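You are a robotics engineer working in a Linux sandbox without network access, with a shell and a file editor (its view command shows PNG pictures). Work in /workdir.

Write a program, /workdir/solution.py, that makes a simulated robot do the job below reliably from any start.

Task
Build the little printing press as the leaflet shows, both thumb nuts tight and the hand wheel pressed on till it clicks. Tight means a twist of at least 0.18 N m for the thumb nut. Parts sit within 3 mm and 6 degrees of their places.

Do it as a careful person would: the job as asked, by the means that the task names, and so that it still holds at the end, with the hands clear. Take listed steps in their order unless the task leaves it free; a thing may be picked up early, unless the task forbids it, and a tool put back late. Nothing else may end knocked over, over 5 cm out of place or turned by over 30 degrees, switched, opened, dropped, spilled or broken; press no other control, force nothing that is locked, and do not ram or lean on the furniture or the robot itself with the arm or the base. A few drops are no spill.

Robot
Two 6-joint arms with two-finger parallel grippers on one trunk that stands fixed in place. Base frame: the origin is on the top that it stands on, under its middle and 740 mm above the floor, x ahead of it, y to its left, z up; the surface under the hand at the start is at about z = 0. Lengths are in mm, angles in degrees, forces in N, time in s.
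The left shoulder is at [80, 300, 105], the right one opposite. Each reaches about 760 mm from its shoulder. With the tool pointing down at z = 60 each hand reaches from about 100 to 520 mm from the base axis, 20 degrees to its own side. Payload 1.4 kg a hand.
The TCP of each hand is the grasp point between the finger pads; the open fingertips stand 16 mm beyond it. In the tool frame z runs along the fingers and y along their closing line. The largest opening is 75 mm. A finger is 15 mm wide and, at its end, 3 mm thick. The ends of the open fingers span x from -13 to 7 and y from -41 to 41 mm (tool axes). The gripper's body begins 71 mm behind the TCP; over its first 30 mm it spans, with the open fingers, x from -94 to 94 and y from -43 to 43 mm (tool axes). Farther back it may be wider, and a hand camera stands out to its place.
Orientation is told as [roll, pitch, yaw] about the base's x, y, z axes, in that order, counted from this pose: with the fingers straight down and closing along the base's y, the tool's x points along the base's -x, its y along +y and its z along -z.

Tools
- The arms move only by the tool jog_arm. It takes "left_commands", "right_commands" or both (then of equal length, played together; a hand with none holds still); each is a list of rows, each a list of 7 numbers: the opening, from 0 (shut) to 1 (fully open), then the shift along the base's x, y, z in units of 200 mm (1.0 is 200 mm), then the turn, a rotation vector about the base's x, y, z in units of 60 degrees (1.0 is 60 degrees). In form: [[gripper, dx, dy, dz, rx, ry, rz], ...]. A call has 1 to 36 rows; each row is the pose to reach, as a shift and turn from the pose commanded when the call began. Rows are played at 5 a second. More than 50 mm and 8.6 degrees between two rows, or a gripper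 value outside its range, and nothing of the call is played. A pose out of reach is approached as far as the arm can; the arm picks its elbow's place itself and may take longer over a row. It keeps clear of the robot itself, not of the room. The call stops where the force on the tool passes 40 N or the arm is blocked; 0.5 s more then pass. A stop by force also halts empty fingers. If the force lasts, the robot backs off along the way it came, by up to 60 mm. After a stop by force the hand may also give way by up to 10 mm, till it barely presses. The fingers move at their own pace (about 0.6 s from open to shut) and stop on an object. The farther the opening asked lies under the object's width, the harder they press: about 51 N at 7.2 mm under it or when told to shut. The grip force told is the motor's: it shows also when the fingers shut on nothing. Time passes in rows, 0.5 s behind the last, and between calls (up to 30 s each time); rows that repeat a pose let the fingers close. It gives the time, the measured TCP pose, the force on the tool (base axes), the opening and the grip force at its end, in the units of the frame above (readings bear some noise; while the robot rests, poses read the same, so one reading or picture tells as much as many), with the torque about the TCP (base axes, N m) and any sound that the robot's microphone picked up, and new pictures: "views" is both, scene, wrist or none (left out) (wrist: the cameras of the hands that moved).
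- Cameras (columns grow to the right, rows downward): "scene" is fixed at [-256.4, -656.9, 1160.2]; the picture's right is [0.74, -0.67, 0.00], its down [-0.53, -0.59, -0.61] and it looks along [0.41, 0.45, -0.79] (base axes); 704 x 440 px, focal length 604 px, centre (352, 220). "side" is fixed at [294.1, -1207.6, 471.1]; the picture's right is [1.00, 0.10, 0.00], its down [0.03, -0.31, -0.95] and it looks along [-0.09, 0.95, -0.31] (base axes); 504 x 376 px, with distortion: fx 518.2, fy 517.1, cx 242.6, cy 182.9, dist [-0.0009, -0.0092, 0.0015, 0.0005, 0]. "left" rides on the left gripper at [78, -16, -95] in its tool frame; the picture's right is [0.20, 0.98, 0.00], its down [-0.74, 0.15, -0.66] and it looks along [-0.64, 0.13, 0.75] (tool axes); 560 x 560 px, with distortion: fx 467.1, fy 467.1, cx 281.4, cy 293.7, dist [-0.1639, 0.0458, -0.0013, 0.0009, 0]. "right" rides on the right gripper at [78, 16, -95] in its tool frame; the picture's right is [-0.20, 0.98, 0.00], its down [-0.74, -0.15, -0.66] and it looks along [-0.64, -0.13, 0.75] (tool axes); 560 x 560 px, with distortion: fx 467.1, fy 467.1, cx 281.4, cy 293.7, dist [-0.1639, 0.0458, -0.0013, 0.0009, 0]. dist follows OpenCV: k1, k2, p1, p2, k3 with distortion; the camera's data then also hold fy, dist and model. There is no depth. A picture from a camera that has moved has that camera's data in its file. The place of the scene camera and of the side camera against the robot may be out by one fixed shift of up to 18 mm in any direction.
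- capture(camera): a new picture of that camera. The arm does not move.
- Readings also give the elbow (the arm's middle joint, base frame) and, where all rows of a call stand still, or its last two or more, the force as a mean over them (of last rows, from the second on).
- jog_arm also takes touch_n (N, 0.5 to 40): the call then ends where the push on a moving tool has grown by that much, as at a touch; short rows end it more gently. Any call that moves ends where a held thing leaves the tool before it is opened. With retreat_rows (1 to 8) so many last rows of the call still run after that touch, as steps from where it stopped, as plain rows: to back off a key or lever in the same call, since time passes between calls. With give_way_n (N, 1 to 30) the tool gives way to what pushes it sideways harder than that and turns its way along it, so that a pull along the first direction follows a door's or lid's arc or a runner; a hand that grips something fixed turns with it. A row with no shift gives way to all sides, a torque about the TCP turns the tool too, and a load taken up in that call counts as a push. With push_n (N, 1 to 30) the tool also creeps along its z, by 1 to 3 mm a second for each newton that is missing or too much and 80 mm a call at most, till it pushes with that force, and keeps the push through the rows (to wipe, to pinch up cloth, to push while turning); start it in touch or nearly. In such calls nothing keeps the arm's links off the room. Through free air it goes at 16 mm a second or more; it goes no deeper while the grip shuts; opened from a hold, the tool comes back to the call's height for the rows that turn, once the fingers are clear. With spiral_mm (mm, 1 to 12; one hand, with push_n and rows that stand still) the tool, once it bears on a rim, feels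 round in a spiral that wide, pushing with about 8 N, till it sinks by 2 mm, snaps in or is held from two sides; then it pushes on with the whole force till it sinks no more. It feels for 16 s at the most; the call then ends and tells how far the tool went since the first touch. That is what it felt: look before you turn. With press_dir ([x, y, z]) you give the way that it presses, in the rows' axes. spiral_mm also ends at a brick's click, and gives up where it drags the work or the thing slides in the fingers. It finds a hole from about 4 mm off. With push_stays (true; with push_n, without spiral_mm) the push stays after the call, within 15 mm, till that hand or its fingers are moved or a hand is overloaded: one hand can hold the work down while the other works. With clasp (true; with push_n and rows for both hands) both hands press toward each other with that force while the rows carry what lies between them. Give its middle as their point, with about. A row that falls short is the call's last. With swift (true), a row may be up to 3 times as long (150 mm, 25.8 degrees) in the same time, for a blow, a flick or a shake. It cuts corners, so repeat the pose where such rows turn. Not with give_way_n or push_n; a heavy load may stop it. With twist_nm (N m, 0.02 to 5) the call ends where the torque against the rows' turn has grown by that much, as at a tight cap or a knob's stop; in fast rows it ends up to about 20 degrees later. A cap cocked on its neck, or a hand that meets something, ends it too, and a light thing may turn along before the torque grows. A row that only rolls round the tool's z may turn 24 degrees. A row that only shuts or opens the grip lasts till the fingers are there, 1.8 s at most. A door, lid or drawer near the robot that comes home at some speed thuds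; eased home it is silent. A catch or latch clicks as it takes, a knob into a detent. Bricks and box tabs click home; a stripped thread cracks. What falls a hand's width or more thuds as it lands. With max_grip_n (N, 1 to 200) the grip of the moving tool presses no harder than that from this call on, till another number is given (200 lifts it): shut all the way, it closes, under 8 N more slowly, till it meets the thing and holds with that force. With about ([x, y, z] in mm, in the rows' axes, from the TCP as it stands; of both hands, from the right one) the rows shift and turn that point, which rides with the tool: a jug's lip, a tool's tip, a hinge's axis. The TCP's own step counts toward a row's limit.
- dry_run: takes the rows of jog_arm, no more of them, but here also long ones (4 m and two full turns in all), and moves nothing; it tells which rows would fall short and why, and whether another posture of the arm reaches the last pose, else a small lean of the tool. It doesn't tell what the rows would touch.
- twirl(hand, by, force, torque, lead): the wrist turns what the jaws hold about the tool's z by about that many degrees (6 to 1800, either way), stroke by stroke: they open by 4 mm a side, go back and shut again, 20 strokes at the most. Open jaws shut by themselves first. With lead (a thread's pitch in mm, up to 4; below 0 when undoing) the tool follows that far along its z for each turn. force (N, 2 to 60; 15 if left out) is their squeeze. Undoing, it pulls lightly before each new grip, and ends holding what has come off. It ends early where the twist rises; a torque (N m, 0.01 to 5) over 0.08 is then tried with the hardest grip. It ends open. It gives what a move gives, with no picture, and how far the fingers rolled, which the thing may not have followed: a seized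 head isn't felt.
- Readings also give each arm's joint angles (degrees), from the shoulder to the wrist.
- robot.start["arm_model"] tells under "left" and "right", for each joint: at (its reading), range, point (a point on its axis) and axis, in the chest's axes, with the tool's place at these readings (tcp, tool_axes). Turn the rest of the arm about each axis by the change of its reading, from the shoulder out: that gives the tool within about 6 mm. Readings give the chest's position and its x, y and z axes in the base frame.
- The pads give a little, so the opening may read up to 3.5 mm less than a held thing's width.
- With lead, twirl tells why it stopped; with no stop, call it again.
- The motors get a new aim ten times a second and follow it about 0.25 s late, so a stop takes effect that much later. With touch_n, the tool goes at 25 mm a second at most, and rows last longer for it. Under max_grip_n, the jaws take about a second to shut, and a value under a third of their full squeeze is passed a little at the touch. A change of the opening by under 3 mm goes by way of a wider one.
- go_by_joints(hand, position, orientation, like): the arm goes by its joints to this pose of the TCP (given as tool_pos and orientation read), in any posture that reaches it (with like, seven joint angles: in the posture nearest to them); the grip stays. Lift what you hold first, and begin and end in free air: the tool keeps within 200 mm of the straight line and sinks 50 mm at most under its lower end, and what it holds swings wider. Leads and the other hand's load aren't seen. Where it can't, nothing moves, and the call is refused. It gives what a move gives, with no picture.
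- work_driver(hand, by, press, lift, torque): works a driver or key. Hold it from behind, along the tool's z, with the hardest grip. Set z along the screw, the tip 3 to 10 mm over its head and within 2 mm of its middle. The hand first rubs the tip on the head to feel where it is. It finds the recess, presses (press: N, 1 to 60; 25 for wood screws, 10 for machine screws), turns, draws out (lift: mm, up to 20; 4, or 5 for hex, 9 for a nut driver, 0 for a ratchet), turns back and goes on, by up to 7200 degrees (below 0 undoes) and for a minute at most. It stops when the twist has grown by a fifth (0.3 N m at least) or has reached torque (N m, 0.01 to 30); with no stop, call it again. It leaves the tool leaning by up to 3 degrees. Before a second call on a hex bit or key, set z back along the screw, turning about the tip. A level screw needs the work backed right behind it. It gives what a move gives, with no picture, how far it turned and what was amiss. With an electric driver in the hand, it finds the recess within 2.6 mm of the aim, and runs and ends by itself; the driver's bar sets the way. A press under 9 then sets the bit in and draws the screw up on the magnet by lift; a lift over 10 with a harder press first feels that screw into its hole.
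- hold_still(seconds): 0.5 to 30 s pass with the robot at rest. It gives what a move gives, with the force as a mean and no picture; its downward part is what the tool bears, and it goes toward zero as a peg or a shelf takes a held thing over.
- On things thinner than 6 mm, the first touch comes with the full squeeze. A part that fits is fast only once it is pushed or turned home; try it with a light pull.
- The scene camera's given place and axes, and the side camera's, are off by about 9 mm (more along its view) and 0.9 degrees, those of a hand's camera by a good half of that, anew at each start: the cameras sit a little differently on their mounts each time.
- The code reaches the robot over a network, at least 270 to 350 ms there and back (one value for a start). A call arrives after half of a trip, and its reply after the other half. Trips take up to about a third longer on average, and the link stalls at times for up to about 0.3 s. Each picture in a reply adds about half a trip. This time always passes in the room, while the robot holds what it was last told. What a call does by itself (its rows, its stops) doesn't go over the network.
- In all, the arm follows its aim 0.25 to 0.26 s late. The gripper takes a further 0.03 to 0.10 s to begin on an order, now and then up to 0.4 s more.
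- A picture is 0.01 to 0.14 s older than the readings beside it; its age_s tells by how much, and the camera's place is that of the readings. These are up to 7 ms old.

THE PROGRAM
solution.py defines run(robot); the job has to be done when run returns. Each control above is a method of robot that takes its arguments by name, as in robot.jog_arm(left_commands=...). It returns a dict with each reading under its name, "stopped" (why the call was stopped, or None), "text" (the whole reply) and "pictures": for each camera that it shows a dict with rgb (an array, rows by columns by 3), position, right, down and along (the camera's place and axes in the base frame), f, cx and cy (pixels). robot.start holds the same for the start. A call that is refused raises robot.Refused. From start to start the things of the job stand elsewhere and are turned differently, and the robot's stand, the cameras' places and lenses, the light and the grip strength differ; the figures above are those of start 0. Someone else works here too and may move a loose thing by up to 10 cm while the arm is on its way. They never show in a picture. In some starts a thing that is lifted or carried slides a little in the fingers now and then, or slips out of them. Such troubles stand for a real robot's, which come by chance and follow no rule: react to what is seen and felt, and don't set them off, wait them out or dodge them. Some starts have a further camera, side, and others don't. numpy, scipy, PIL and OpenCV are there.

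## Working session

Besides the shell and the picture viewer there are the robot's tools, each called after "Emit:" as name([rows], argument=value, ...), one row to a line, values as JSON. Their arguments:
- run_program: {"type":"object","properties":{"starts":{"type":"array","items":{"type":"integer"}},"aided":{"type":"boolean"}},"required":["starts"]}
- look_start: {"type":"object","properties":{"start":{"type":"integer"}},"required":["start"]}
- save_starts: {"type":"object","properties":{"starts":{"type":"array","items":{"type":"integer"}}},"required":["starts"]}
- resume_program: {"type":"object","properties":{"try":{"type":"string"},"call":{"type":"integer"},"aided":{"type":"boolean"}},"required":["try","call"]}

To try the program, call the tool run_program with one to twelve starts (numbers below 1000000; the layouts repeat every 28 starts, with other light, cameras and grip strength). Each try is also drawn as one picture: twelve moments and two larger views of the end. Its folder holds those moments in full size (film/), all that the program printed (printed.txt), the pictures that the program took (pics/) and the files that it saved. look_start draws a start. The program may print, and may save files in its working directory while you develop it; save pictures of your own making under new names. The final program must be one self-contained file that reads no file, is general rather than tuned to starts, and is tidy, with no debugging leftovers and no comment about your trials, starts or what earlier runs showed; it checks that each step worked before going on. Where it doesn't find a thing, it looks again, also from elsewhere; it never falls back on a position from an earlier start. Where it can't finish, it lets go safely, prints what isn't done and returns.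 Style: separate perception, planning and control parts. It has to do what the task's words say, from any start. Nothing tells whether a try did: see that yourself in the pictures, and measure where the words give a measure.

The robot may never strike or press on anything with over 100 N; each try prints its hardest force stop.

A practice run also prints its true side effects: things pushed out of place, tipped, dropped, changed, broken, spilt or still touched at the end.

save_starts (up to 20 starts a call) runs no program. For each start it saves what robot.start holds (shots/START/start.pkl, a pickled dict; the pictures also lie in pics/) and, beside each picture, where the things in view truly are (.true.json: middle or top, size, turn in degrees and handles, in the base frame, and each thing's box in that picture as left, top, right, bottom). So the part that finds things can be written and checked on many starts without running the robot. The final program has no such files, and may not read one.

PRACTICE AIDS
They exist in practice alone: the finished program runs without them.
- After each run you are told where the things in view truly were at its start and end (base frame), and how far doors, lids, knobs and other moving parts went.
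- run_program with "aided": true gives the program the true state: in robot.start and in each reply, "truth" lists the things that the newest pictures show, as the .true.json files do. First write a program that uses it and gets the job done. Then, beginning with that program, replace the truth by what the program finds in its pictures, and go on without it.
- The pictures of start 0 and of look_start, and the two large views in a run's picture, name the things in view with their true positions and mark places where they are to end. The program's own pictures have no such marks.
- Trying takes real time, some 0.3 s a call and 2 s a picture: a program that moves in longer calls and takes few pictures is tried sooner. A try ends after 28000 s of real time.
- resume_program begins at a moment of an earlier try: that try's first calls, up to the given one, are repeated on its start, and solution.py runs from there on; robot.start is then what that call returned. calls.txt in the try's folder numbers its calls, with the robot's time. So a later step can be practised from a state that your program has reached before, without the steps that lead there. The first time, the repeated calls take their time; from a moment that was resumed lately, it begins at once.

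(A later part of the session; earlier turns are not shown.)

```bash
cd /workdir; cat src/p70_arm.py src/p80_eyes.py
```

```text
# =============================================================================
# CONTROL: one arm
# =============================================================================

ROW_UNITS = np.r_[[200.0] * 3, [np.pi / 3] * 3]
ROWS_PER_CALL = 36
MOST_BIAS = np.radians(3.5)


class Setback(Exception):
    """A step went wrong in a way that a new attempt may mend."""


@dataclass
class Load:
    """A held thing, the grasp that it was taken with, its pose in the tool frame, and that pose since it last slid."""
    thing: Thing
    grasp: Grasp
    pose: np.ndarray
    anchor: np.ndarray


def timed(hand, path, speed):
    """One posture per row along a path, with a soft start and end; speed 1 is near the rows' limit."""
    steps = resample(hand, path, 8.0)[0]
    tools = [forward(hand, q) for q in steps]
    effort = np.cumsum([0] + [max(d / 40, a / 6.8, 1e-6) for d, a in map(gap, tools, tools[1:])]) / speed
    count = int(effort[-1]) + 1
    pace = np.convolve(np.ones(count), [0.5, 1, 1, 0.5, 0.15])
    return np.array([np.interp(np.cumsum(pace) / pace.sum() * effort[-1], effort, joint) for joint in steps.T]).T


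class Arm:
    """Moves one arm in world coordinates and takes its pictures.

    The joints are soft, so the arm tells apart where it is (q), where it is meant to be (rest)
    and what the motors were told (sent), which is rest with a bias against friction and load.
    """

    def __init__(self, robot, hand):
        self.robot, self.hand, self.other, self.load = robot, hand, None, None
        self.calibration = Calibration(hand, camera_mount(robot.start, hand))
        self.q = self.rest = self.sent = backward(hand, read_pose(robot.start, hand))
        self.bias, self.play, self.grip = np.zeros(6), np.zeros(6), 1.0
        self.parking = np.radians([20 * SIDES[hand], -35, 105, 70, 0, 0])
        self.lens, self.heard = Picture(robot.start["pictures"][hand]), []
        self.lens.block(finger_pieces(read_pose(robot.start, hand), MAX_OPENING), 8)
        self.read(robot.start)

    @property
    def tool(self):
        return self.calibration.tool(self.q, self.play)

    @property
    def aim(self):
        return self.calibration.tool(self.rest)

    @property
    def foot(self):
        return self.calibration.base @ pose(arm_base(self.hand))

    @property
    def parked(self):
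        return np.abs(self.q - self.parking).max() < 0.1

    @property
    def holding(self):
        return self.load is not None and self.opening > 2

    @property
    def clicked(self):
        return any("snap" in sound or "click" in sound for sound in self.heard)

    @property
    def carried(self):
        return self.load and (self.load.thing.kind.shape, self.load.pose)

    def read(self, reply):
        q = backward(self.hand, read_pose(reply, self.hand))
        self.q, self.play = q, np.clip(self.play + (q - self.q) / JOINT_PLAY, -1, 1)
        self.opening, self.force = reply[self.hand + "_opening"], np.array(reply[self.hand + "_contact_force"])

    def jog(self, rows, **options):
        reply = self.robot.jog_arm(**{self.hand + "_commands": rows}, **options)
        self.read(reply)
        self.other.read(reply)
        self.heard += [reply["heard"]] if "heard" in reply else []
        return reply

    def follow(self, postures, grips=None, **options):
        """Plays one row for each posture; False if a twist that was asked for ended it."""
        postures, grips = list(postures), list(grips or [self.grip] * len(postures))
        while postures:
            origin, rows = forward(self.hand, self.sent), []
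            while postures and len(rows) < ROWS_PER_CALL and (not rows or np.linalg.norm(rows[-1][4:]) < 2.6):
                self.rest, self.grip = postures.pop(0), grips.pop(0)
                self.sent = within_limits(self.rest + self.bias, 0.2)
                rows.append([self.grip, *(difference(origin, forward(self.hand, self.sent)) / ROW_UNITS).tolist()])
            try:
                reply = self.jog(rows, **options)
            except self.robot.Refused as refusal:
                self.sent = backward(self.hand, origin)
                self.rest = self.sent - self.bias
                raise Setback(f"the {self.hand} arm's move was refused: {refusal}")
            trouble = reply["stopped"] or next((key for key in reply if "out of reach" in key), None)
            if trouble:
                self.rest = self.sent = self.q      # after a stop the robot commands about the pose that it measures
                if "twist_nm" in options and "torque" in trouble:
                    return False
                self.bias = np.zeros(6)
                raise Setback(f"the {self.hand} arm stopped: {trouble}")
        return True

    def travel(self, path, speed=1.0):
        """Follows a path through free air. An empty hand that ends far off shows what the motors were truly told."""
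        if not self.load:
            self.rest, self.bias = self.sent, np.zeros(6)
        self.follow(timed(self.hand, [self.rest, *path[1:]], speed))
        distance, angle = gap(self.tool, self.aim)
        if not self.load and (distance > 5.5 or angle > 1.0):
            self.rest = self.sent = self.sent + 0.6 * (self.q - self.sent)

    def postures_along(self, tools):
        """Postures on straight lines from the present aim through these tool poses."""
        path, before = [self.rest], self.aim
        for tool in tools:
            distance, angle = gap(before, tool)
            count = int((distance + 2 * angle) / 10) + 1
            path += [self.calibration.joints(between(before, tool, k / count)) for k in range(1, count + 1)]
            before = tool
        if np.isnan(path).any():
            raise Setback(f"the {self.hand} arm is too short for a move")
        return [self.rest] + [within_limits(q, 0.3) for q in path[1:]]

    def line(self, *tools, speed=0.25, **options):
        return self.follow(timed(self.hand, self.postures_along(tools), speed), **options)

    def draw(self, way):
        """Moves straight on from where the tool is, as far as the arm reaches; the tool leans if it has to."""
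        postures = [within_reach(self, pose(way * share) @ self.tool) for share in (0.25, 0.5, 0.75, 1)]
        self.line(self.tool, *[self.calibration.tool(q) for q in postures if not np.isnan(q).any()])

    def compliance(self, point, direction):
        """How far a point of the tool gives way to each newton along a direction."""
        give = self.push(point, direction)
        return 1000 * float(give @ (STIFFNESS * give))

    def miss(self, point):
        return apply(self.aim, point) - apply(self.tool, point)

    def change_bias(self, bias, rows):
        change, self.bias = bias - self.bias, bias
        self.follow([self.rest - change * share for share in np.linspace(1, 0, rows + 1)[1:]])

    def settle(self, tolerance=0.8, point=(0, 0, 10), run_up=None):
        """Corrects the pose until the readings show a point of the tool within the tolerance, unless it is held up.

        With a run-up, each correction comes in from that side, so that friction holds the joints as it will further on.
        """
        old_bias, first = self.bias, self.miss(point)
        gain, last = 0.85, first
        for _ in range(4):
            miss = self.miss(point)
            distance = np.linalg.norm(miss)
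            if distance < tolerance and gap(self.tool, self.aim)[1] < max(0.6, tolerance):
                return
            gain, last = 0.6 if distance < 2.5 or miss @ last < 0 else gain, miss
            bias = np.clip(self.bias + gain * (self.rest - self.q), -MOST_BIAS, MOST_BIAS)
            if run_up is None:
                self.change_bias(bias, 1 + min(int(distance / 2), 3))
            else:
                self.bias = bias
                self.line(pose(run_up) @ self.aim, self.aim)
        if self.miss(point) @ first > np.linalg.norm(first) * max(3.5, 0.7 * np.linalg.norm(first)):
            self.change_bias(old_bias, 4)

    def push(self, point, force):
        """The change of the joints' aims that makes a point of the tool press with a force."""
        return thrust(self.calibration.links(self.rest), apply(self.aim, point), force)

    def press(self, tool, point, force, speed=0.1):
        """Moves straight to a pose and presses on from there with a force at a point of the tool."""
        straight = self.postures_along([tool])
        self.follow(timed(self.hand, straight + [straight[-1] + self.push(point, force)], speed))

    def set_opening(self, opening):
        self.grip = float(np.clip(opening / MAX_OPENING, 0, 1))
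        for _ in range(2):
            if not self.jog([[self.grip, 0, 0, 0, 0, 0, 0]] * 3)["stopped"]:
                return
            self.rest, self.sent, self.bias = self.q, self.q, np.zeros(6)

    def capture(self):
        """A picture placed by the readings alone, with the hand's own fingers and load blocked out."""
        picture = Picture(self.robot.capture(camera=self.hand)["pictures"][self.hand])
        picture.pose = self.tool @ self.calibration.mount
        picture.held = finger_pieces(np.eye(4), self.opening) + ([self.carried] if self.load else [])
        picture.block([(shape, self.tool @ t) for shape, t in picture.held], 8)
        picture.q, picture.play, picture.other_q = self.q, self.play, self.other.q
        picture.sighting = self.calibration.sight(picture, self.q, self.play)
        self.place(picture)
        return picture

    def look(self):
        """A picture placed by the readings and the grid."""
        picture = self.capture()
        if picture.sighting is not None:
            self.calibration.learn(picture.sighting)
        self.place(picture)
        return picture

    def place(self, picture):
        picture.pose = self.calibration.best_pose(picture.q, picture.play, picture.sighting)
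        picture.tool = picture.pose @ inverse(self.calibration.mount)
        own = arm_pieces(self, picture.q)
        body = own[:2] + own[-1:] + arm_pieces(self.other, picture.other_q) + [(MAST, self.calibration.base)]
        picture.robot = ([(shape, picture.tool @ t, 1.0) for shape, t in picture.held]
                         + [(shape, t, 0.0) for shape, t in body if picture.meets(shape, t)])
        picture.occluders, picture.grey = picture.robot, self.lens.grey
# =============================================================================
# CONTROL: going about and looking
# =============================================================================

TALLEST_PART = 150.0
WORK_AREA = np.array([[20.0, -440.0], [590.0, 690.0]])
LOW_SPACE = (block((-200, 900), 1200, (0, TALLEST_PART)), np.eye(4))
UNSEEN = [(block((500, 900), 1200, (0, 900)), np.eye(4)), (block(900, (560, 900), (0, 900)), np.eye(4))]


class Workplace:
    """The two arms in their scene: planned moves, pictures, and what these tell of the parts."""

    def __init__(self, robot):
        self.robot, self.scene, self.area = robot, Scene(), WORK_AREA
        self.arms = left, right = [Arm(robot, hand) for hand in SIDES]
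        left.other, right.other = right, left

    def go(self, arm, goal, alone=True):
        """Moves an arm to a posture along a clear path, once the other arm is out of the way."""
        if alone:
            self.park(arm.other)
        path = plan_path(Room(arm, self.scene), arm.rest, goal, arm.opening, arm.carried)
        if path is None:
            raise Setback(f"the {arm.hand} arm has no clear way")
        arm.travel(path, 0.6 if arm.load else 1.0)

    def park(self, arm):
        if not arm.parked:
            self.go(arm, arm.parking, alone=False)

    def open_hand(self, arm):
        if arm.grip < 1 and not arm.load and Room(arm, self.scene).clearance(arm.q, MAX_OPENING) > 5:
            arm.set_opening(MAX_OPENING)

    def look(self, arm):
        picture = arm.look()
        self.scene.cast_on([picture])
        return picture

    def cover(self, arm, points, pictures, take, need=2.0, detail=36):
        """Adds pictures until each point is shown well enough, as far as the arm can show it."""
        need = need - sum((shown(p, points) for p in pictures), np.zeros(len(points)))
        survey = Survey(Room(arm, self.scene, other_q=arm.other.parking), points)
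        while (q := survey.next(np.maximum(need, 0), len(points) / detail)) is not None:
            with suppress(Setback):
                self.go(arm, q)
                self.open_hand(arm)
                pictures.append(take(arm))
                need -= shown(pictures[-1], points)

    def calibrate(self):
        """Calibrates both arms and returns pictures of all that they reach, taken from above any part."""
        self.scene.fixtures, self.scene.bounds = [(MAST, np.eye(4))], [LOW_SPACE] + UNSEEN
        for arm in self.arms:
            arm.line(shift(z=TALLEST_PART - 8 - arm.aim[2, 3]) @ arm.aim, speed=0.5)
            arm.travel([arm.rest, raised(arm.hand, arm.rest, TALLEST_PART + 55), arm.parking])
        points, pictures = ground_points(*self.area, 20).reshape(-1, 3), {arm: [] for arm in self.arms}
        for arm, taken in pictures.items():
            for need in (2, 4, 6):
                if len(arm.calibration.sightings) < 6:
                    self.cover(arm, points[SIDES[arm.hand] * (points[:, 1] - 100) > -80], taken, Arm.capture, need)
                    arm.calibration.learn_afresh([p.sighting for p in taken if p.sighting is not None])
            if len(arm.calibration.sightings) < 3:
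                raise Setback(f"the {arm.hand} camera does not show the grid of the work board")
        tie_together(*[arm.calibration for arm in self.arms], self.robot.start)
        for arm, taken in pictures.items():
            for picture in taken:
                arm.place(picture)
        return pictures

    def map_out(self, taken):
        """Finds the board, the leaflet and the walls in each arm's pictures; returns all the pictures."""
        scene, base, pictures = self.scene, self.arms[0].calibration.base, sum(taken.values(), [])
        scene.board, foot = find_board_and_leaflet(pictures)
        scene.fixtures, scene.feet = [(MAST, base), (LEAFLET, pose(foot))], [(ARM_FOOT, arm.foot) for arm in self.arms]
        scene.cast_on(pictures)
        for arm in self.arms:
            arm.lens.grey[:] = board_grey(taken[arm], scene.board)
        wall = find_side_wall(pictures, base, scene.board)
        scene.bounds = [LOW_SPACE, (block((-10, 400), 1200, (0, 900)), shift(scene.board[1, 0])),
                        (block(900, (-15, 400), (0, 900)), base @ shift(y=wall))]
        self.area = np.array([[WORK_AREA[0, 0], scene.board[0, 1] - 130], [WORK_AREA[1, 0], wall - 20]])
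        return pictures

    def take_stock(self):
        """Finds all that the work needs, then frees the space down to the table for the arms."""
        scene, pictures = self.scene, self.map_out(self.calibrate())
        find_parts(STOCK, scene, pictures, self.area)
        if scene.missing():
            self.search(scene.missing(), self.area, pictures, need=3, detail=150)
        if FRAME in scene.missing():
            raise Setback("the frame is not to be seen")
        scene.cast_on(pictures)
        scene.rests = [(t.kind, t.pose) for t in scene.loose() if t.kind.chocks or not t.kind.small]
        scene.wood = find_strips(pictures, scene.board)
        right = min([scene.board[0, 1] - 95] + [t.middle[1] - 120 for t in scene.things])
        scene.bounds = scene.bounds[1:] + [(block((130, 900), (-600, 0), (0, 130)), shift(y=right))]
        scene.things += [Thing(kind, scene.frame.pose, lying=False) for kind in scene.missing()]
        self.orient_frame(pictures)

    def search(self, kinds, area, pictures, need=2.0, detail=36):
        """Looks over an area, adding to the pictures, and returns those of the parts that lie in it."""
        area = np.clip(area, *self.area)
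        points = ground_points(*area, 20).reshape(-1, 3)
        points = points[[Obstacles(self.scene.fixtures).from_points(p[None], 1) > 0 for p in points]]
        for arm in self.arms_near(points.mean(0)):
            self.cover(arm, points, pictures, self.look, need, detail)
        return find_parts(kinds, self.scene, pictures, area) if pictures else []

    def seek(self, kind, near):
        """The pose of a part that has gone astray, looked for ever farther from a point."""
        pictures = []
        for radius, need, detail in ((130, 2, 12), (130, 4, 36), (300, 2.5, 36), (1500, 3, 150)):
            for thing in self.search([kind], near[:2] + [[-radius], [radius]], pictures, need, detail):
                there = kind is FRAME or self.look_over(thing)
                self.scene.things.remove(thing)
                if there:
                    return thing.pose
        raise Setback(f"the {kind.name} is not to be found")

    def arms_near(self, point):
        return sorted(self.arms, key=lambda a: (a.holding, np.linalg.norm(point - arm_base(a.hand)) + 130 * a.parked))

    def view(self, point, distance, earlier=(), direction=Z, see=None, arm=None):
        """A picture of a point, from another side than the earlier pictures, or None."""
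        shun = [p.pose[:3, 3] - point for p in earlier]
        for arm in [arm, arm.other] if arm else self.arms_near(point):
            room = Room(arm, self.scene, other_q=arm.other.parking)
            views = plan_views(room, point, distance * np.array([1, 0.85, 0.7, 1.25, 1.6]), direction, shun, see=see)
            for q, _ in itertools.islice(views, 4):
                with suppress(Setback):
                    self.go(arm, q)
                    self.open_hand(arm)
                    return self.look(arm)
        return None

    def examine(self, thing, fitter, arm=None):
        """Fits a thing to two close pictures, or to more while it stays in doubt; None if there is no view of it."""
        kind, pictures, fit = thing.kind, [], None
        top = thing.middle + (apply(thing.pose, kind.shape.corners)[:, 2].max() + 3 - thing.middle[2]) * Z
        for enough in (None, 0.55, WELL_SEEN, 0.0):
            views = (self.view(thing.middle, 120 + 1.3 * kind.radius, pictures, see=see, arm=arm) for see in (top[None], None))
            pictures += itertools.islice(filter(None, views), 1)
            self.scene.cast_on(pictures, [thing])
            if enough is not None and sum(len(outline(kind.shape, thing.pose, p).points) for p in pictures) > 40:
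                fit = fitter(thing, self.scene, pictures)
                note("examine", kind.name, len(pictures), fit.score, fit.support, difference(thing.pose, fit.pose) / RADIANS)
                if not (0.25 < fit.score < enough or fit.in_doubt or 0 < fit.support < 180):
                    break
        return fit

    def look_over(self, thing, arm=None, fitter=settle_pose):
        """Brings the pose of a thing up to date; False if it is seen not to be there."""
        fit = self.examine(thing, fitter, arm)
        if fit and fit.score > WELL_SEEN:
            self.scene.place(thing, fit.pose)
        return fit is None or fit.score > WELL_SEEN

    def locate(self, thing, arm=None, fitter=settle_pose):
        """Finds out where a thing lies now."""
        if thing.lying and self.look_over(thing, arm, fitter):
            return
        astray = [thing] + self.scene.built() * (thing.kind is FRAME)
        for part in astray:
            part.lying = False
        self.scene.place(thing, self.seek(thing.kind, thing.middle))
        for part in astray:
            part.lying = True

    def orient_frame(self, pictures):
        """Tells the frame's front from its back by the name plate."""
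        frame, views = self.scene.frame, []
        self.locate(frame)
        for side in [turn(Z, 180 * k) for k in range(6)]:
            evidence = name_plate_evidence(frame.pose, pictures + views)
            note("name plate", evidence)
            if abs(evidence) > 1.5:
                break
            plate, outward = apply(frame.pose @ side, NAME_PLATE), -(frame.pose @ side)[:3, 1]
            views += filter(None, [self.view(plate.mean(0), 190, views, outward + Z, plate + 2 * outward)])
        if evidence < 0:
            frame.pose = frame.pose @ turn(Z, 180)
```

```bash
cd /workdir; cat src/p50_scene.py src/p60_clearance.py
```

```text
# =============================================================================
# PERCEPTION: the scene
# =============================================================================

@dataclass(eq=False)
class Thing:
    """One part, where it was last seen, whether it is thought to lie there, and the seat that it was put in."""
    kind: Kind
    pose: np.ndarray
    lying: bool = True
    seat: np.ndarray = None

    @property
    def middle(self):
        return apply(self.pose, self.kind.middle)


class Scene:
    """The parts, the fixtures around them, the arms' feet, and the bounds of the space that the arms may use."""

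    def __init__(self):
        self.things, self.fixtures, self.bounds, self.feet = [], [], [], []
        self.rests, self.wood = [], np.zeros((0, 2))     # where parts lay on strips, and where bare strips show
        self.board = np.array([[-np.inf] * 2, [np.inf] * 2])

    @property
    def frame(self):
        return next(t for t in self.things if t.kind is FRAME)

    def built(self):
        return [t for t in self.things if t.seat is not None]

    def loose(self):
        return [t for t in self.things if t.seat is None and t.kind is not FRAME]

    def neighbours(self, thing):
        """The loose things near a thing, the nearest first."""
        others = [t for t in self.loose() if t.lying and t is not thing]
        gaps = [Obstacles([(thing.kind.shape, thing.pose)]).from_pieces([(t.kind.shape, t.pose)], 120) for t in others]
        return [others[k] for k in np.argsort(gaps) if gaps[k] < 100]

    def missing(self):
        return list((Counter(STOCK) - Counter(t.kind for t in self.things)).elements())

    def place(self, thing, t):
        """Notes a thing's new pose. The frame keeps its front and takes along what is built into it."""
        if thing.kind is FRAME:
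            carry = min((t @ s for s in HALF_TURN), key=lambda option: gap(option, thing.pose)[1]) @ inverse(thing.pose)
            for part in [thing] + self.built():
                part.pose = carry @ part.pose
        else:
            thing.pose = thing.kind.nearest(t, thing.pose)

    def home(self, thing):
        """Where in the frame a built-in thing belongs; it follows a part that bears it half way."""
        return pose(sum((self.misfit(t)[0] * (0.5, 0.5, 0) for t in self.beneath(thing)), np.zeros(3))) @ thing.seat

    def misfit(self, thing):
        """How far a built-in thing lies from there along the frame's axes, and by what angle."""
        home = self.home(thing)
        local = thing.kind.nearest(inverse(self.frame.pose) @ thing.pose, home)
        return apply(local, thing.kind.middle) - apply(home, thing.kind.middle), gap(local, home)[1]

    def inside_board(self, points):
        """How far points lie within the board's edge (below 0 outside)."""
        xy = np.asarray(points)[..., :2]
        return np.minimum(xy - self.board[0], self.board[1] - xy).min(-1)

    def ground(self, points):
        return np.where(self.inside_board(points) > 0, BOARD_TOP, 0.0)

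    def beneath(self, thing):
        return [t for t in self.built() if thing.seat is not None and t.kind is thing.kind.lies_on]

    def floor_at(self, thing):
        """The level of the ground at a thing, or of its chocks, or a little over the part that it lies on."""
        if self.beneath(thing):
            return apply(self.frame.pose, thing.seat[:3, 3])[2] + 0.8
        resting = any(kind is thing.kind and gap(t, thing.pose)[0] < 10 for kind, t in self.rests)
        return self.ground(thing.middle) + resting * thing.kind.chocks

    def on_wood(self, points):
        return cKDTree(self.wood).query(points[..., :2])[0] < 4

    def cast_on(self, pictures, without=()):
        """Notes in each picture what may hide other things in it."""
        for picture in pictures:
            pieces = [(shape, t, 0.0) for shape, t in self.obstacles(without) if picture.meets(shape, t)]
            picture.occluders = picture.robot + pieces

    def obstacles(self, without=()):
        return self.fixtures + [(t.kind.shape, t.pose) for t in self.things if t.lying and t not in without]
# =============================================================================
# PLANNING: clearance, paths and viewpoints
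# =============================================================================

FAR = 30.0
STUD_RADIUS = 3.0
ARM_GUARD = 34.0        # the robot itself keeps its arms this far apart
OWN_ARM_SCALE = 2.5     # how much more a distance from the own arm counts, being known exactly


class Obstacles:
    """Placed shapes to keep clear of, with the ground under them if a scene is given."""

    def __init__(self, pieces, scene=None):
        self.scene, self.pieces = scene, [(shape, inverse(t)) for shape, t in pieces]
        corners = [apply(t, shape.corners) for shape, t in pieces]
        self.low = np.array([c.min(0) for c in corners]).reshape(-1, 3)
        self.high = np.array([c.max(0) for c in corners]).reshape(-1, 3)

    def from_points(self, points, limit=FAR):
        """The least distance of the points from any obstacle, up to a limit."""
        low, high = points.min(0), points.max(0)
        if self.scene is not None and low[2] < limit + BOARD_TOP:
            beside = np.maximum(-self.scene.inside_board(points), points[:, 2] - BOARD_TOP)
            limit = min(limit, low[2], beside.min())
        for k in np.flatnonzero(np.maximum(self.low - high, low - self.high).max(1) < max(limit, 0)):
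            shape, into = self.pieces[k]
            local = apply(into, points)
            local = local[np.maximum(shape.low - local, local - shape.high).max(1) < max(limit, 0)]
            if len(local):
                limit = min(limit, shape.distances(local).min())
        return float(limit)

    def from_pieces(self, pieces, limit=FAR):
        """The same for placed shapes; one with a coarse skin keeps a little more distance."""
        for shape, t in pieces:
            slack, middle = max(0.0, 0.6 * shape.grain - STUD_RADIUS), t[:3, :3] @ shape.middle + t[:3, 3]
            reach = shape.radius + max(limit + slack, 0)
            if (np.maximum(self.low - middle, middle - self.high).max(1) < reach).any() or middle[2] < reach + BOARD_TOP:
                limit = self.from_points(apply(t, shape.skin), limit + slack) - slack
        return limit

    def crowd(self, points, margin):
        """Which of the points lie within a margin of any obstacle."""
        near = points[:, 2] < BOARD_TOP + margin
        for (shape, into), low, high in zip(self.pieces, self.low, self.high):
            close = np.maximum(low - points, points - high).max(1) < margin
            if close.any():
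                near[close] |= shape.distances(apply(into, points[close])).min(1) < margin
        return near

    def hide(self, eye, points):
        hidden = np.zeros(len(points), bool)
        for shape, into in self.pieces:
            hidden |= shape.hides(apply(into, eye), apply(into, points), 0.0)
        return hidden


UPPER_ARM = Obstacles([(UPPER_ARM_GUARD, np.eye(4))])


def arm_pieces(arm, q):
    """The placed shapes of a whole arm."""
    links = arm.calibration.links(q)
    pieces = [(ARM_LINKS[k], links[k]) for k in ARM_LINKS]
    tool = links[-1] @ pose(TCP_OFFSET)
    return pieces + hand_pieces(tool, arm.opening) + load_pieces(tool, arm.carried) + [(ARM_FOOT, arm.foot)]


class Room:
    """What one arm has to keep clear of: the scene, the other arm and its own shoulder."""

    def __init__(self, arm, scene, without=(), other_q=None):
        self.arm = arm
        self.things = Obstacles(scene.obstacles(without))
        self.opaque = Obstacles(scene.obstacles(without) + [(ARM_FOOT, arm.foot)])
        self.obstacles = Obstacles(scene.obstacles(without) + scene.bounds + [(FOOT_GUARD, arm.foot)], scene)
        self.other_arm = Obstacles(arm_pieces(arm.other, arm.other.q if other_q is None else other_q))

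    def hides(self, eye, points):
        return self.opaque.hide(eye, points) | self.other_arm.hide(eye, points)

    def clearance(self, q, opening, load=None, limit=FAR):
        """The least distance of the arm, its hand and a load from anything."""
        if joint_margin(q) < 0.5:
            return -FAR
        links = self.arm.calibration.links(q)
        tool, balls = links[-1] @ pose(TCP_OFFSET), np.vstack([apply(links[k], ARM_BALLS[k]) for k in ARM_BALLS])
        limit = self.things.from_points(apply(links[1], UPPER_ARM_BALLS), limit + ARM_BALL_RADIUS) - ARM_BALL_RADIUS
        for obstacles, guard in ((self.obstacles, 0.0), (self.other_arm, ARM_GUARD)):
            limit = obstacles.from_points(balls, limit + guard + ARM_BALL_RADIUS) - ARM_BALL_RADIUS
            limit = obstacles.from_pieces(hand_pieces(tool, opening), limit) - guard
            limit = obstacles.from_pieces(load_pieces(tool, load), limit)
        return min(limit, OWN_ARM_SCALE * (self.own_clearance(q, opening, load) - 2.5))

    def own_clearance(self, q, opening, load):
        """The hand's distance from the space that the robot guards around its upper arm, by the readings."""
        links = link_poses(self.arm.hand, q)
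        tool = inverse(links[1]) @ links[-1] @ pose(TCP_OFFSET)
        camera = apply(tool @ self.arm.calibration.nominal_mount, [-CAMERA_DEPTH * Z])
        limit = UPPER_ARM.from_points(camera, FAR + CAMERA_RADIUS) - CAMERA_RADIUS
        return UPPER_ARM.from_pieces(hand_pieces(tool, opening)[1:] + load_pieces(tool, load), min(limit, FAR / 2))

    def passable(self, path, opening, load, margin):
        """Whether a path keeps the margin, or near its ends as much of it as they have."""
        ends = np.array([self.clearance(q, opening, load, margin) for q in (path[0], path[-1])])
        steps, lengths = resample(self.arm.hand, path, 14.0)
        for k in np.argsort(np.abs(np.arange(len(steps)) % 4 - 1.5), kind="stable"):
            needed = min(margin, *(ends - 1 + margin / 100 * np.array([lengths[k], lengths[-1] - lengths[k]])))
            if self.clearance(steps[k], opening, load, margin) < needed:
                return False
        return True


def sweep(hand, a, b):
    """Roughly how far the farthest point of the hand travels between two postures."""
    distance, angle = gap(forward(hand, a), forward(hand, b))
    return distance + 2.2 * angle


def resample(hand, path, stride):
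    """Postures along a path, about a stride apart, and the way covered up to each."""
    steps, lengths = [path[0]], [0.0]
    for a, b in zip(path, path[1:]):
        length = sweep(hand, a, (a + b) / 2) + sweep(hand, (a + b) / 2, b)
        count = int(length / stride) + 1
        steps += [a + (b - a) * k / count for k in range(1, count + 1)]
        lengths += list(lengths[-1] + length * np.arange(1, count + 1) / count)
    return np.array(steps), np.array(lengths)


def within_limits(q, margin=4.0):
    return np.clip(q, JOINT_LIMITS[0] + np.radians(margin), JOINT_LIMITS[1] - np.radians(margin))


def raised(hand, q, height):
    """The posture with the tool lifted to a height; it leans and draws in as far as it has to."""
    tool = forward(hand, q)
    inward = np.r_[unit((arm_base(hand) - tool[:3, 3])[:2]), 0]
    for draw in range(0, 300, 25):
        higher = backward(hand, pose(max(0.0, height - tool[2, 3]) * Z + draw * inward) @ tool)
        if not np.isnan(higher).any() and joint_margin(within_limits(higher)) > 1:
            return within_limits(higher)
    return q


def eased(arm, tool, point, leans):
    """A tool pose that leans outward about one of its points by the first of some angles that the wrist allows."""
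    pivot = pose(apply(tool, point))
    axis = np.cross((pivot - arm.foot)[:3, 3], Z)
    tools = (pivot @ turn(axis, lean) @ inverse(pivot) @ tool for lean in leans)
    return next((t for t in tools if joint_margin(arm.calibration.joints(t)) > 2), tool)


def within_reach(arm, tool):
    """The posture for a tool pose; the tool leans outward about its TCP if the wrist demands it."""
    return within_limits(arm.calibration.joints(eased(arm, tool, (0, 0, 0), range(0, 30, 2))), 1.0)


def escape(room, q, opening, load):
    """Short steps from a cramped posture, each to where there is more room."""
    hand, rng = room.arm.hand, np.random.default_rng(0)
    way, best = [q], room.clearance(q, opening, load, 24)
    for moves in rng.uniform(-1, 1, (40, 12, 6)) * RADIANS * np.repeat([4, 1], 3):
        if best < 24:
            steps = [backward(hand, displaced(forward(hand, way[-1]), move)) for move in moves]
            clearances = [room.clearance(step, opening, load, 24) for step in steps]
            if max(clearances) > best + 0.2:
                way, best = way + [steps[int(np.argmax(clearances))]], max(clearances)
    return way


def plan_path(room, start, goal, opening, load=None):
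    """Postures that lead from start to goal without touching anything, or None."""
    if np.isnan(goal).any():
        return None
    if path := plain_path(room, start, goal, opening, load):
        return path
    first, last = (escape(room, q, opening, load) for q in (start, goal))
    path = plain_path(room, first[-1], last[-1], opening, load)
    return path and first[:-1] + path + last[-2::-1]


def plain_path(room, start, goal, opening, load):
    """A clear path that is straight, or raised, or raised and bent once; None if there is none."""
    hand, rng = room.arm.hand, np.random.default_rng(0)

    @lru_cache(maxsize=None)
    def path(k):
        if k < 6:
            ends, z = [start, goal] * (k > 0), (0, 120, 170, 210, 260, 320)[k]
        else:
            ends, z = [start, within_limits((start + goal) / 2 + rng.normal(0, 0.3, 6)), goal], rng.uniform(150, 300)
        return [start] + [raised(hand, q, z) for q in ends] + [goal]

    options = ((path(k), margin) for margin, count in ((22, 6), (12, 16), (5, 50)) for k in range(count))
    return next((way for way, margin in options if room.passable(way, opening, load, margin)), None)


def reach_cost(arm, tools, most_lean=0.0):
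    """For many tool poses at once: inf out of reach, else the more the nearer a joint is to its limit.

    Where the wrist would bend too far, the tool may lean outward by some degrees, at a cost.
    Poses near the arm's own foot cost more, as its readings are poor there.
    """
    q, into = arm.calibration.joints(tools), inverse(arm.calibration.base)
    lean = np.clip(np.degrees(q[..., WRIST] - JOINT_LIMITS[1, WRIST]) + 2.6, 0, most_lean)
    q[..., WRIST] -= np.radians(lean)
    margin = joint_margin(q)
    for corner in ((85, 0, -100), (-80, 0, -85)):
        points = apply(into, tools[..., :3, :3] @ corner + tools[..., :3, 3])
        cramped = (np.linalg.norm(points[..., :2] - arm_base(arm.hand)[:2], axis=-1) < 65) & (points[..., 2] < 160)
        margin = np.where(cramped, -1.0, margin)
    radius = np.linalg.norm(apply(into, tools[..., :3, 3])[..., :2] - arm_base(arm.hand)[:2], axis=-1)
    return np.where(margin > 2.5, 5 / np.maximum(margin, 2.5) + 2 * lean + np.clip(14 - radius / 10, 0, 4), np.inf)


def shifted(tools, vectors):
    """Many poses, each moved by a vector."""
    moved = np.array(tools)
    moved[..., :3, 3] += vectors
    return moved


@lru_cache(maxsize=None)
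def tool_orientations():
    leans = [np.eye(3)] + [turn(apply(turn(Z, a), X), lean)[:3, :3]
                           for lean in (12, 25, 38, 52) for a in range(0, 360, 30)]
    return np.array([lean @ turn(Z, yaw)[:3, :3] @ TOOL_DOWN for lean in leans for yaw in range(0, 360, 15)])


def plan_views(room, point, distances, direction=Z, shun=(), lowest=0.0, see=None):
    """Postures, the best first, from which the hand's camera shows a point clear of the fingers.

    The camera should lie toward direction from the point and away from the directions in shun;
    the TCP stays above lowest; most of the points in see must be in plain sight.
    """
    arm, mount = room.arm, room.arm.calibration.mount
    rotations = np.tile(tool_orientations(), (len(distances), 1, 1))
    ranges = np.repeat(distances, len(tool_orientations()))
    toward_camera = -rotations @ mount[:3, :3] @ unit((0, -0.24, 1))
    tools = np.tile(np.eye(4), (len(rotations), 1, 1))
    tools[:, :3, :3], tools[:, :3, 3] = rotations, point + toward_camera * ranges[:, None] - rotations @ mount[:3, 3]
    postures = arm.calibration.joints(tools)
    cost = reach_cost(arm, tools) + 6 * (1 - toward_camera @ unit(direction)) + 2.5 * np.abs(np.log(ranges / distances[0]))
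    cost += 0.25 * np.nan_to_num(np.abs(postures - arm.q).sum(1))
    for earlier in shun:
        cost += 4 * np.exp((toward_camera @ unit(earlier) - 1) / 0.12)
    cost[(tools[:, 2, 3] < lowest) | (toward_camera[:, 2] < 0.3)] = np.inf
    order = np.argsort(cost)[:np.isfinite(cost).sum()]
    for point in HAND_TIPS:
        order = order[~room.obstacles.crowd(tools[order, :3, :3] @ point + tools[order, :3, 3], 15)]
    in_sight = (k for k in order if see is None or room.hides(apply(tools[k], mount[:3, 3]), see).mean() < 0.3)
    for k in itertools.islice(in_sight, 300):
        if all(room.clearance(postures[k], opening, arm.carried, 16) > 15 for opening in (MAX_OPENING, arm.opening)):
            yield postures[k], float(cost[k])
```

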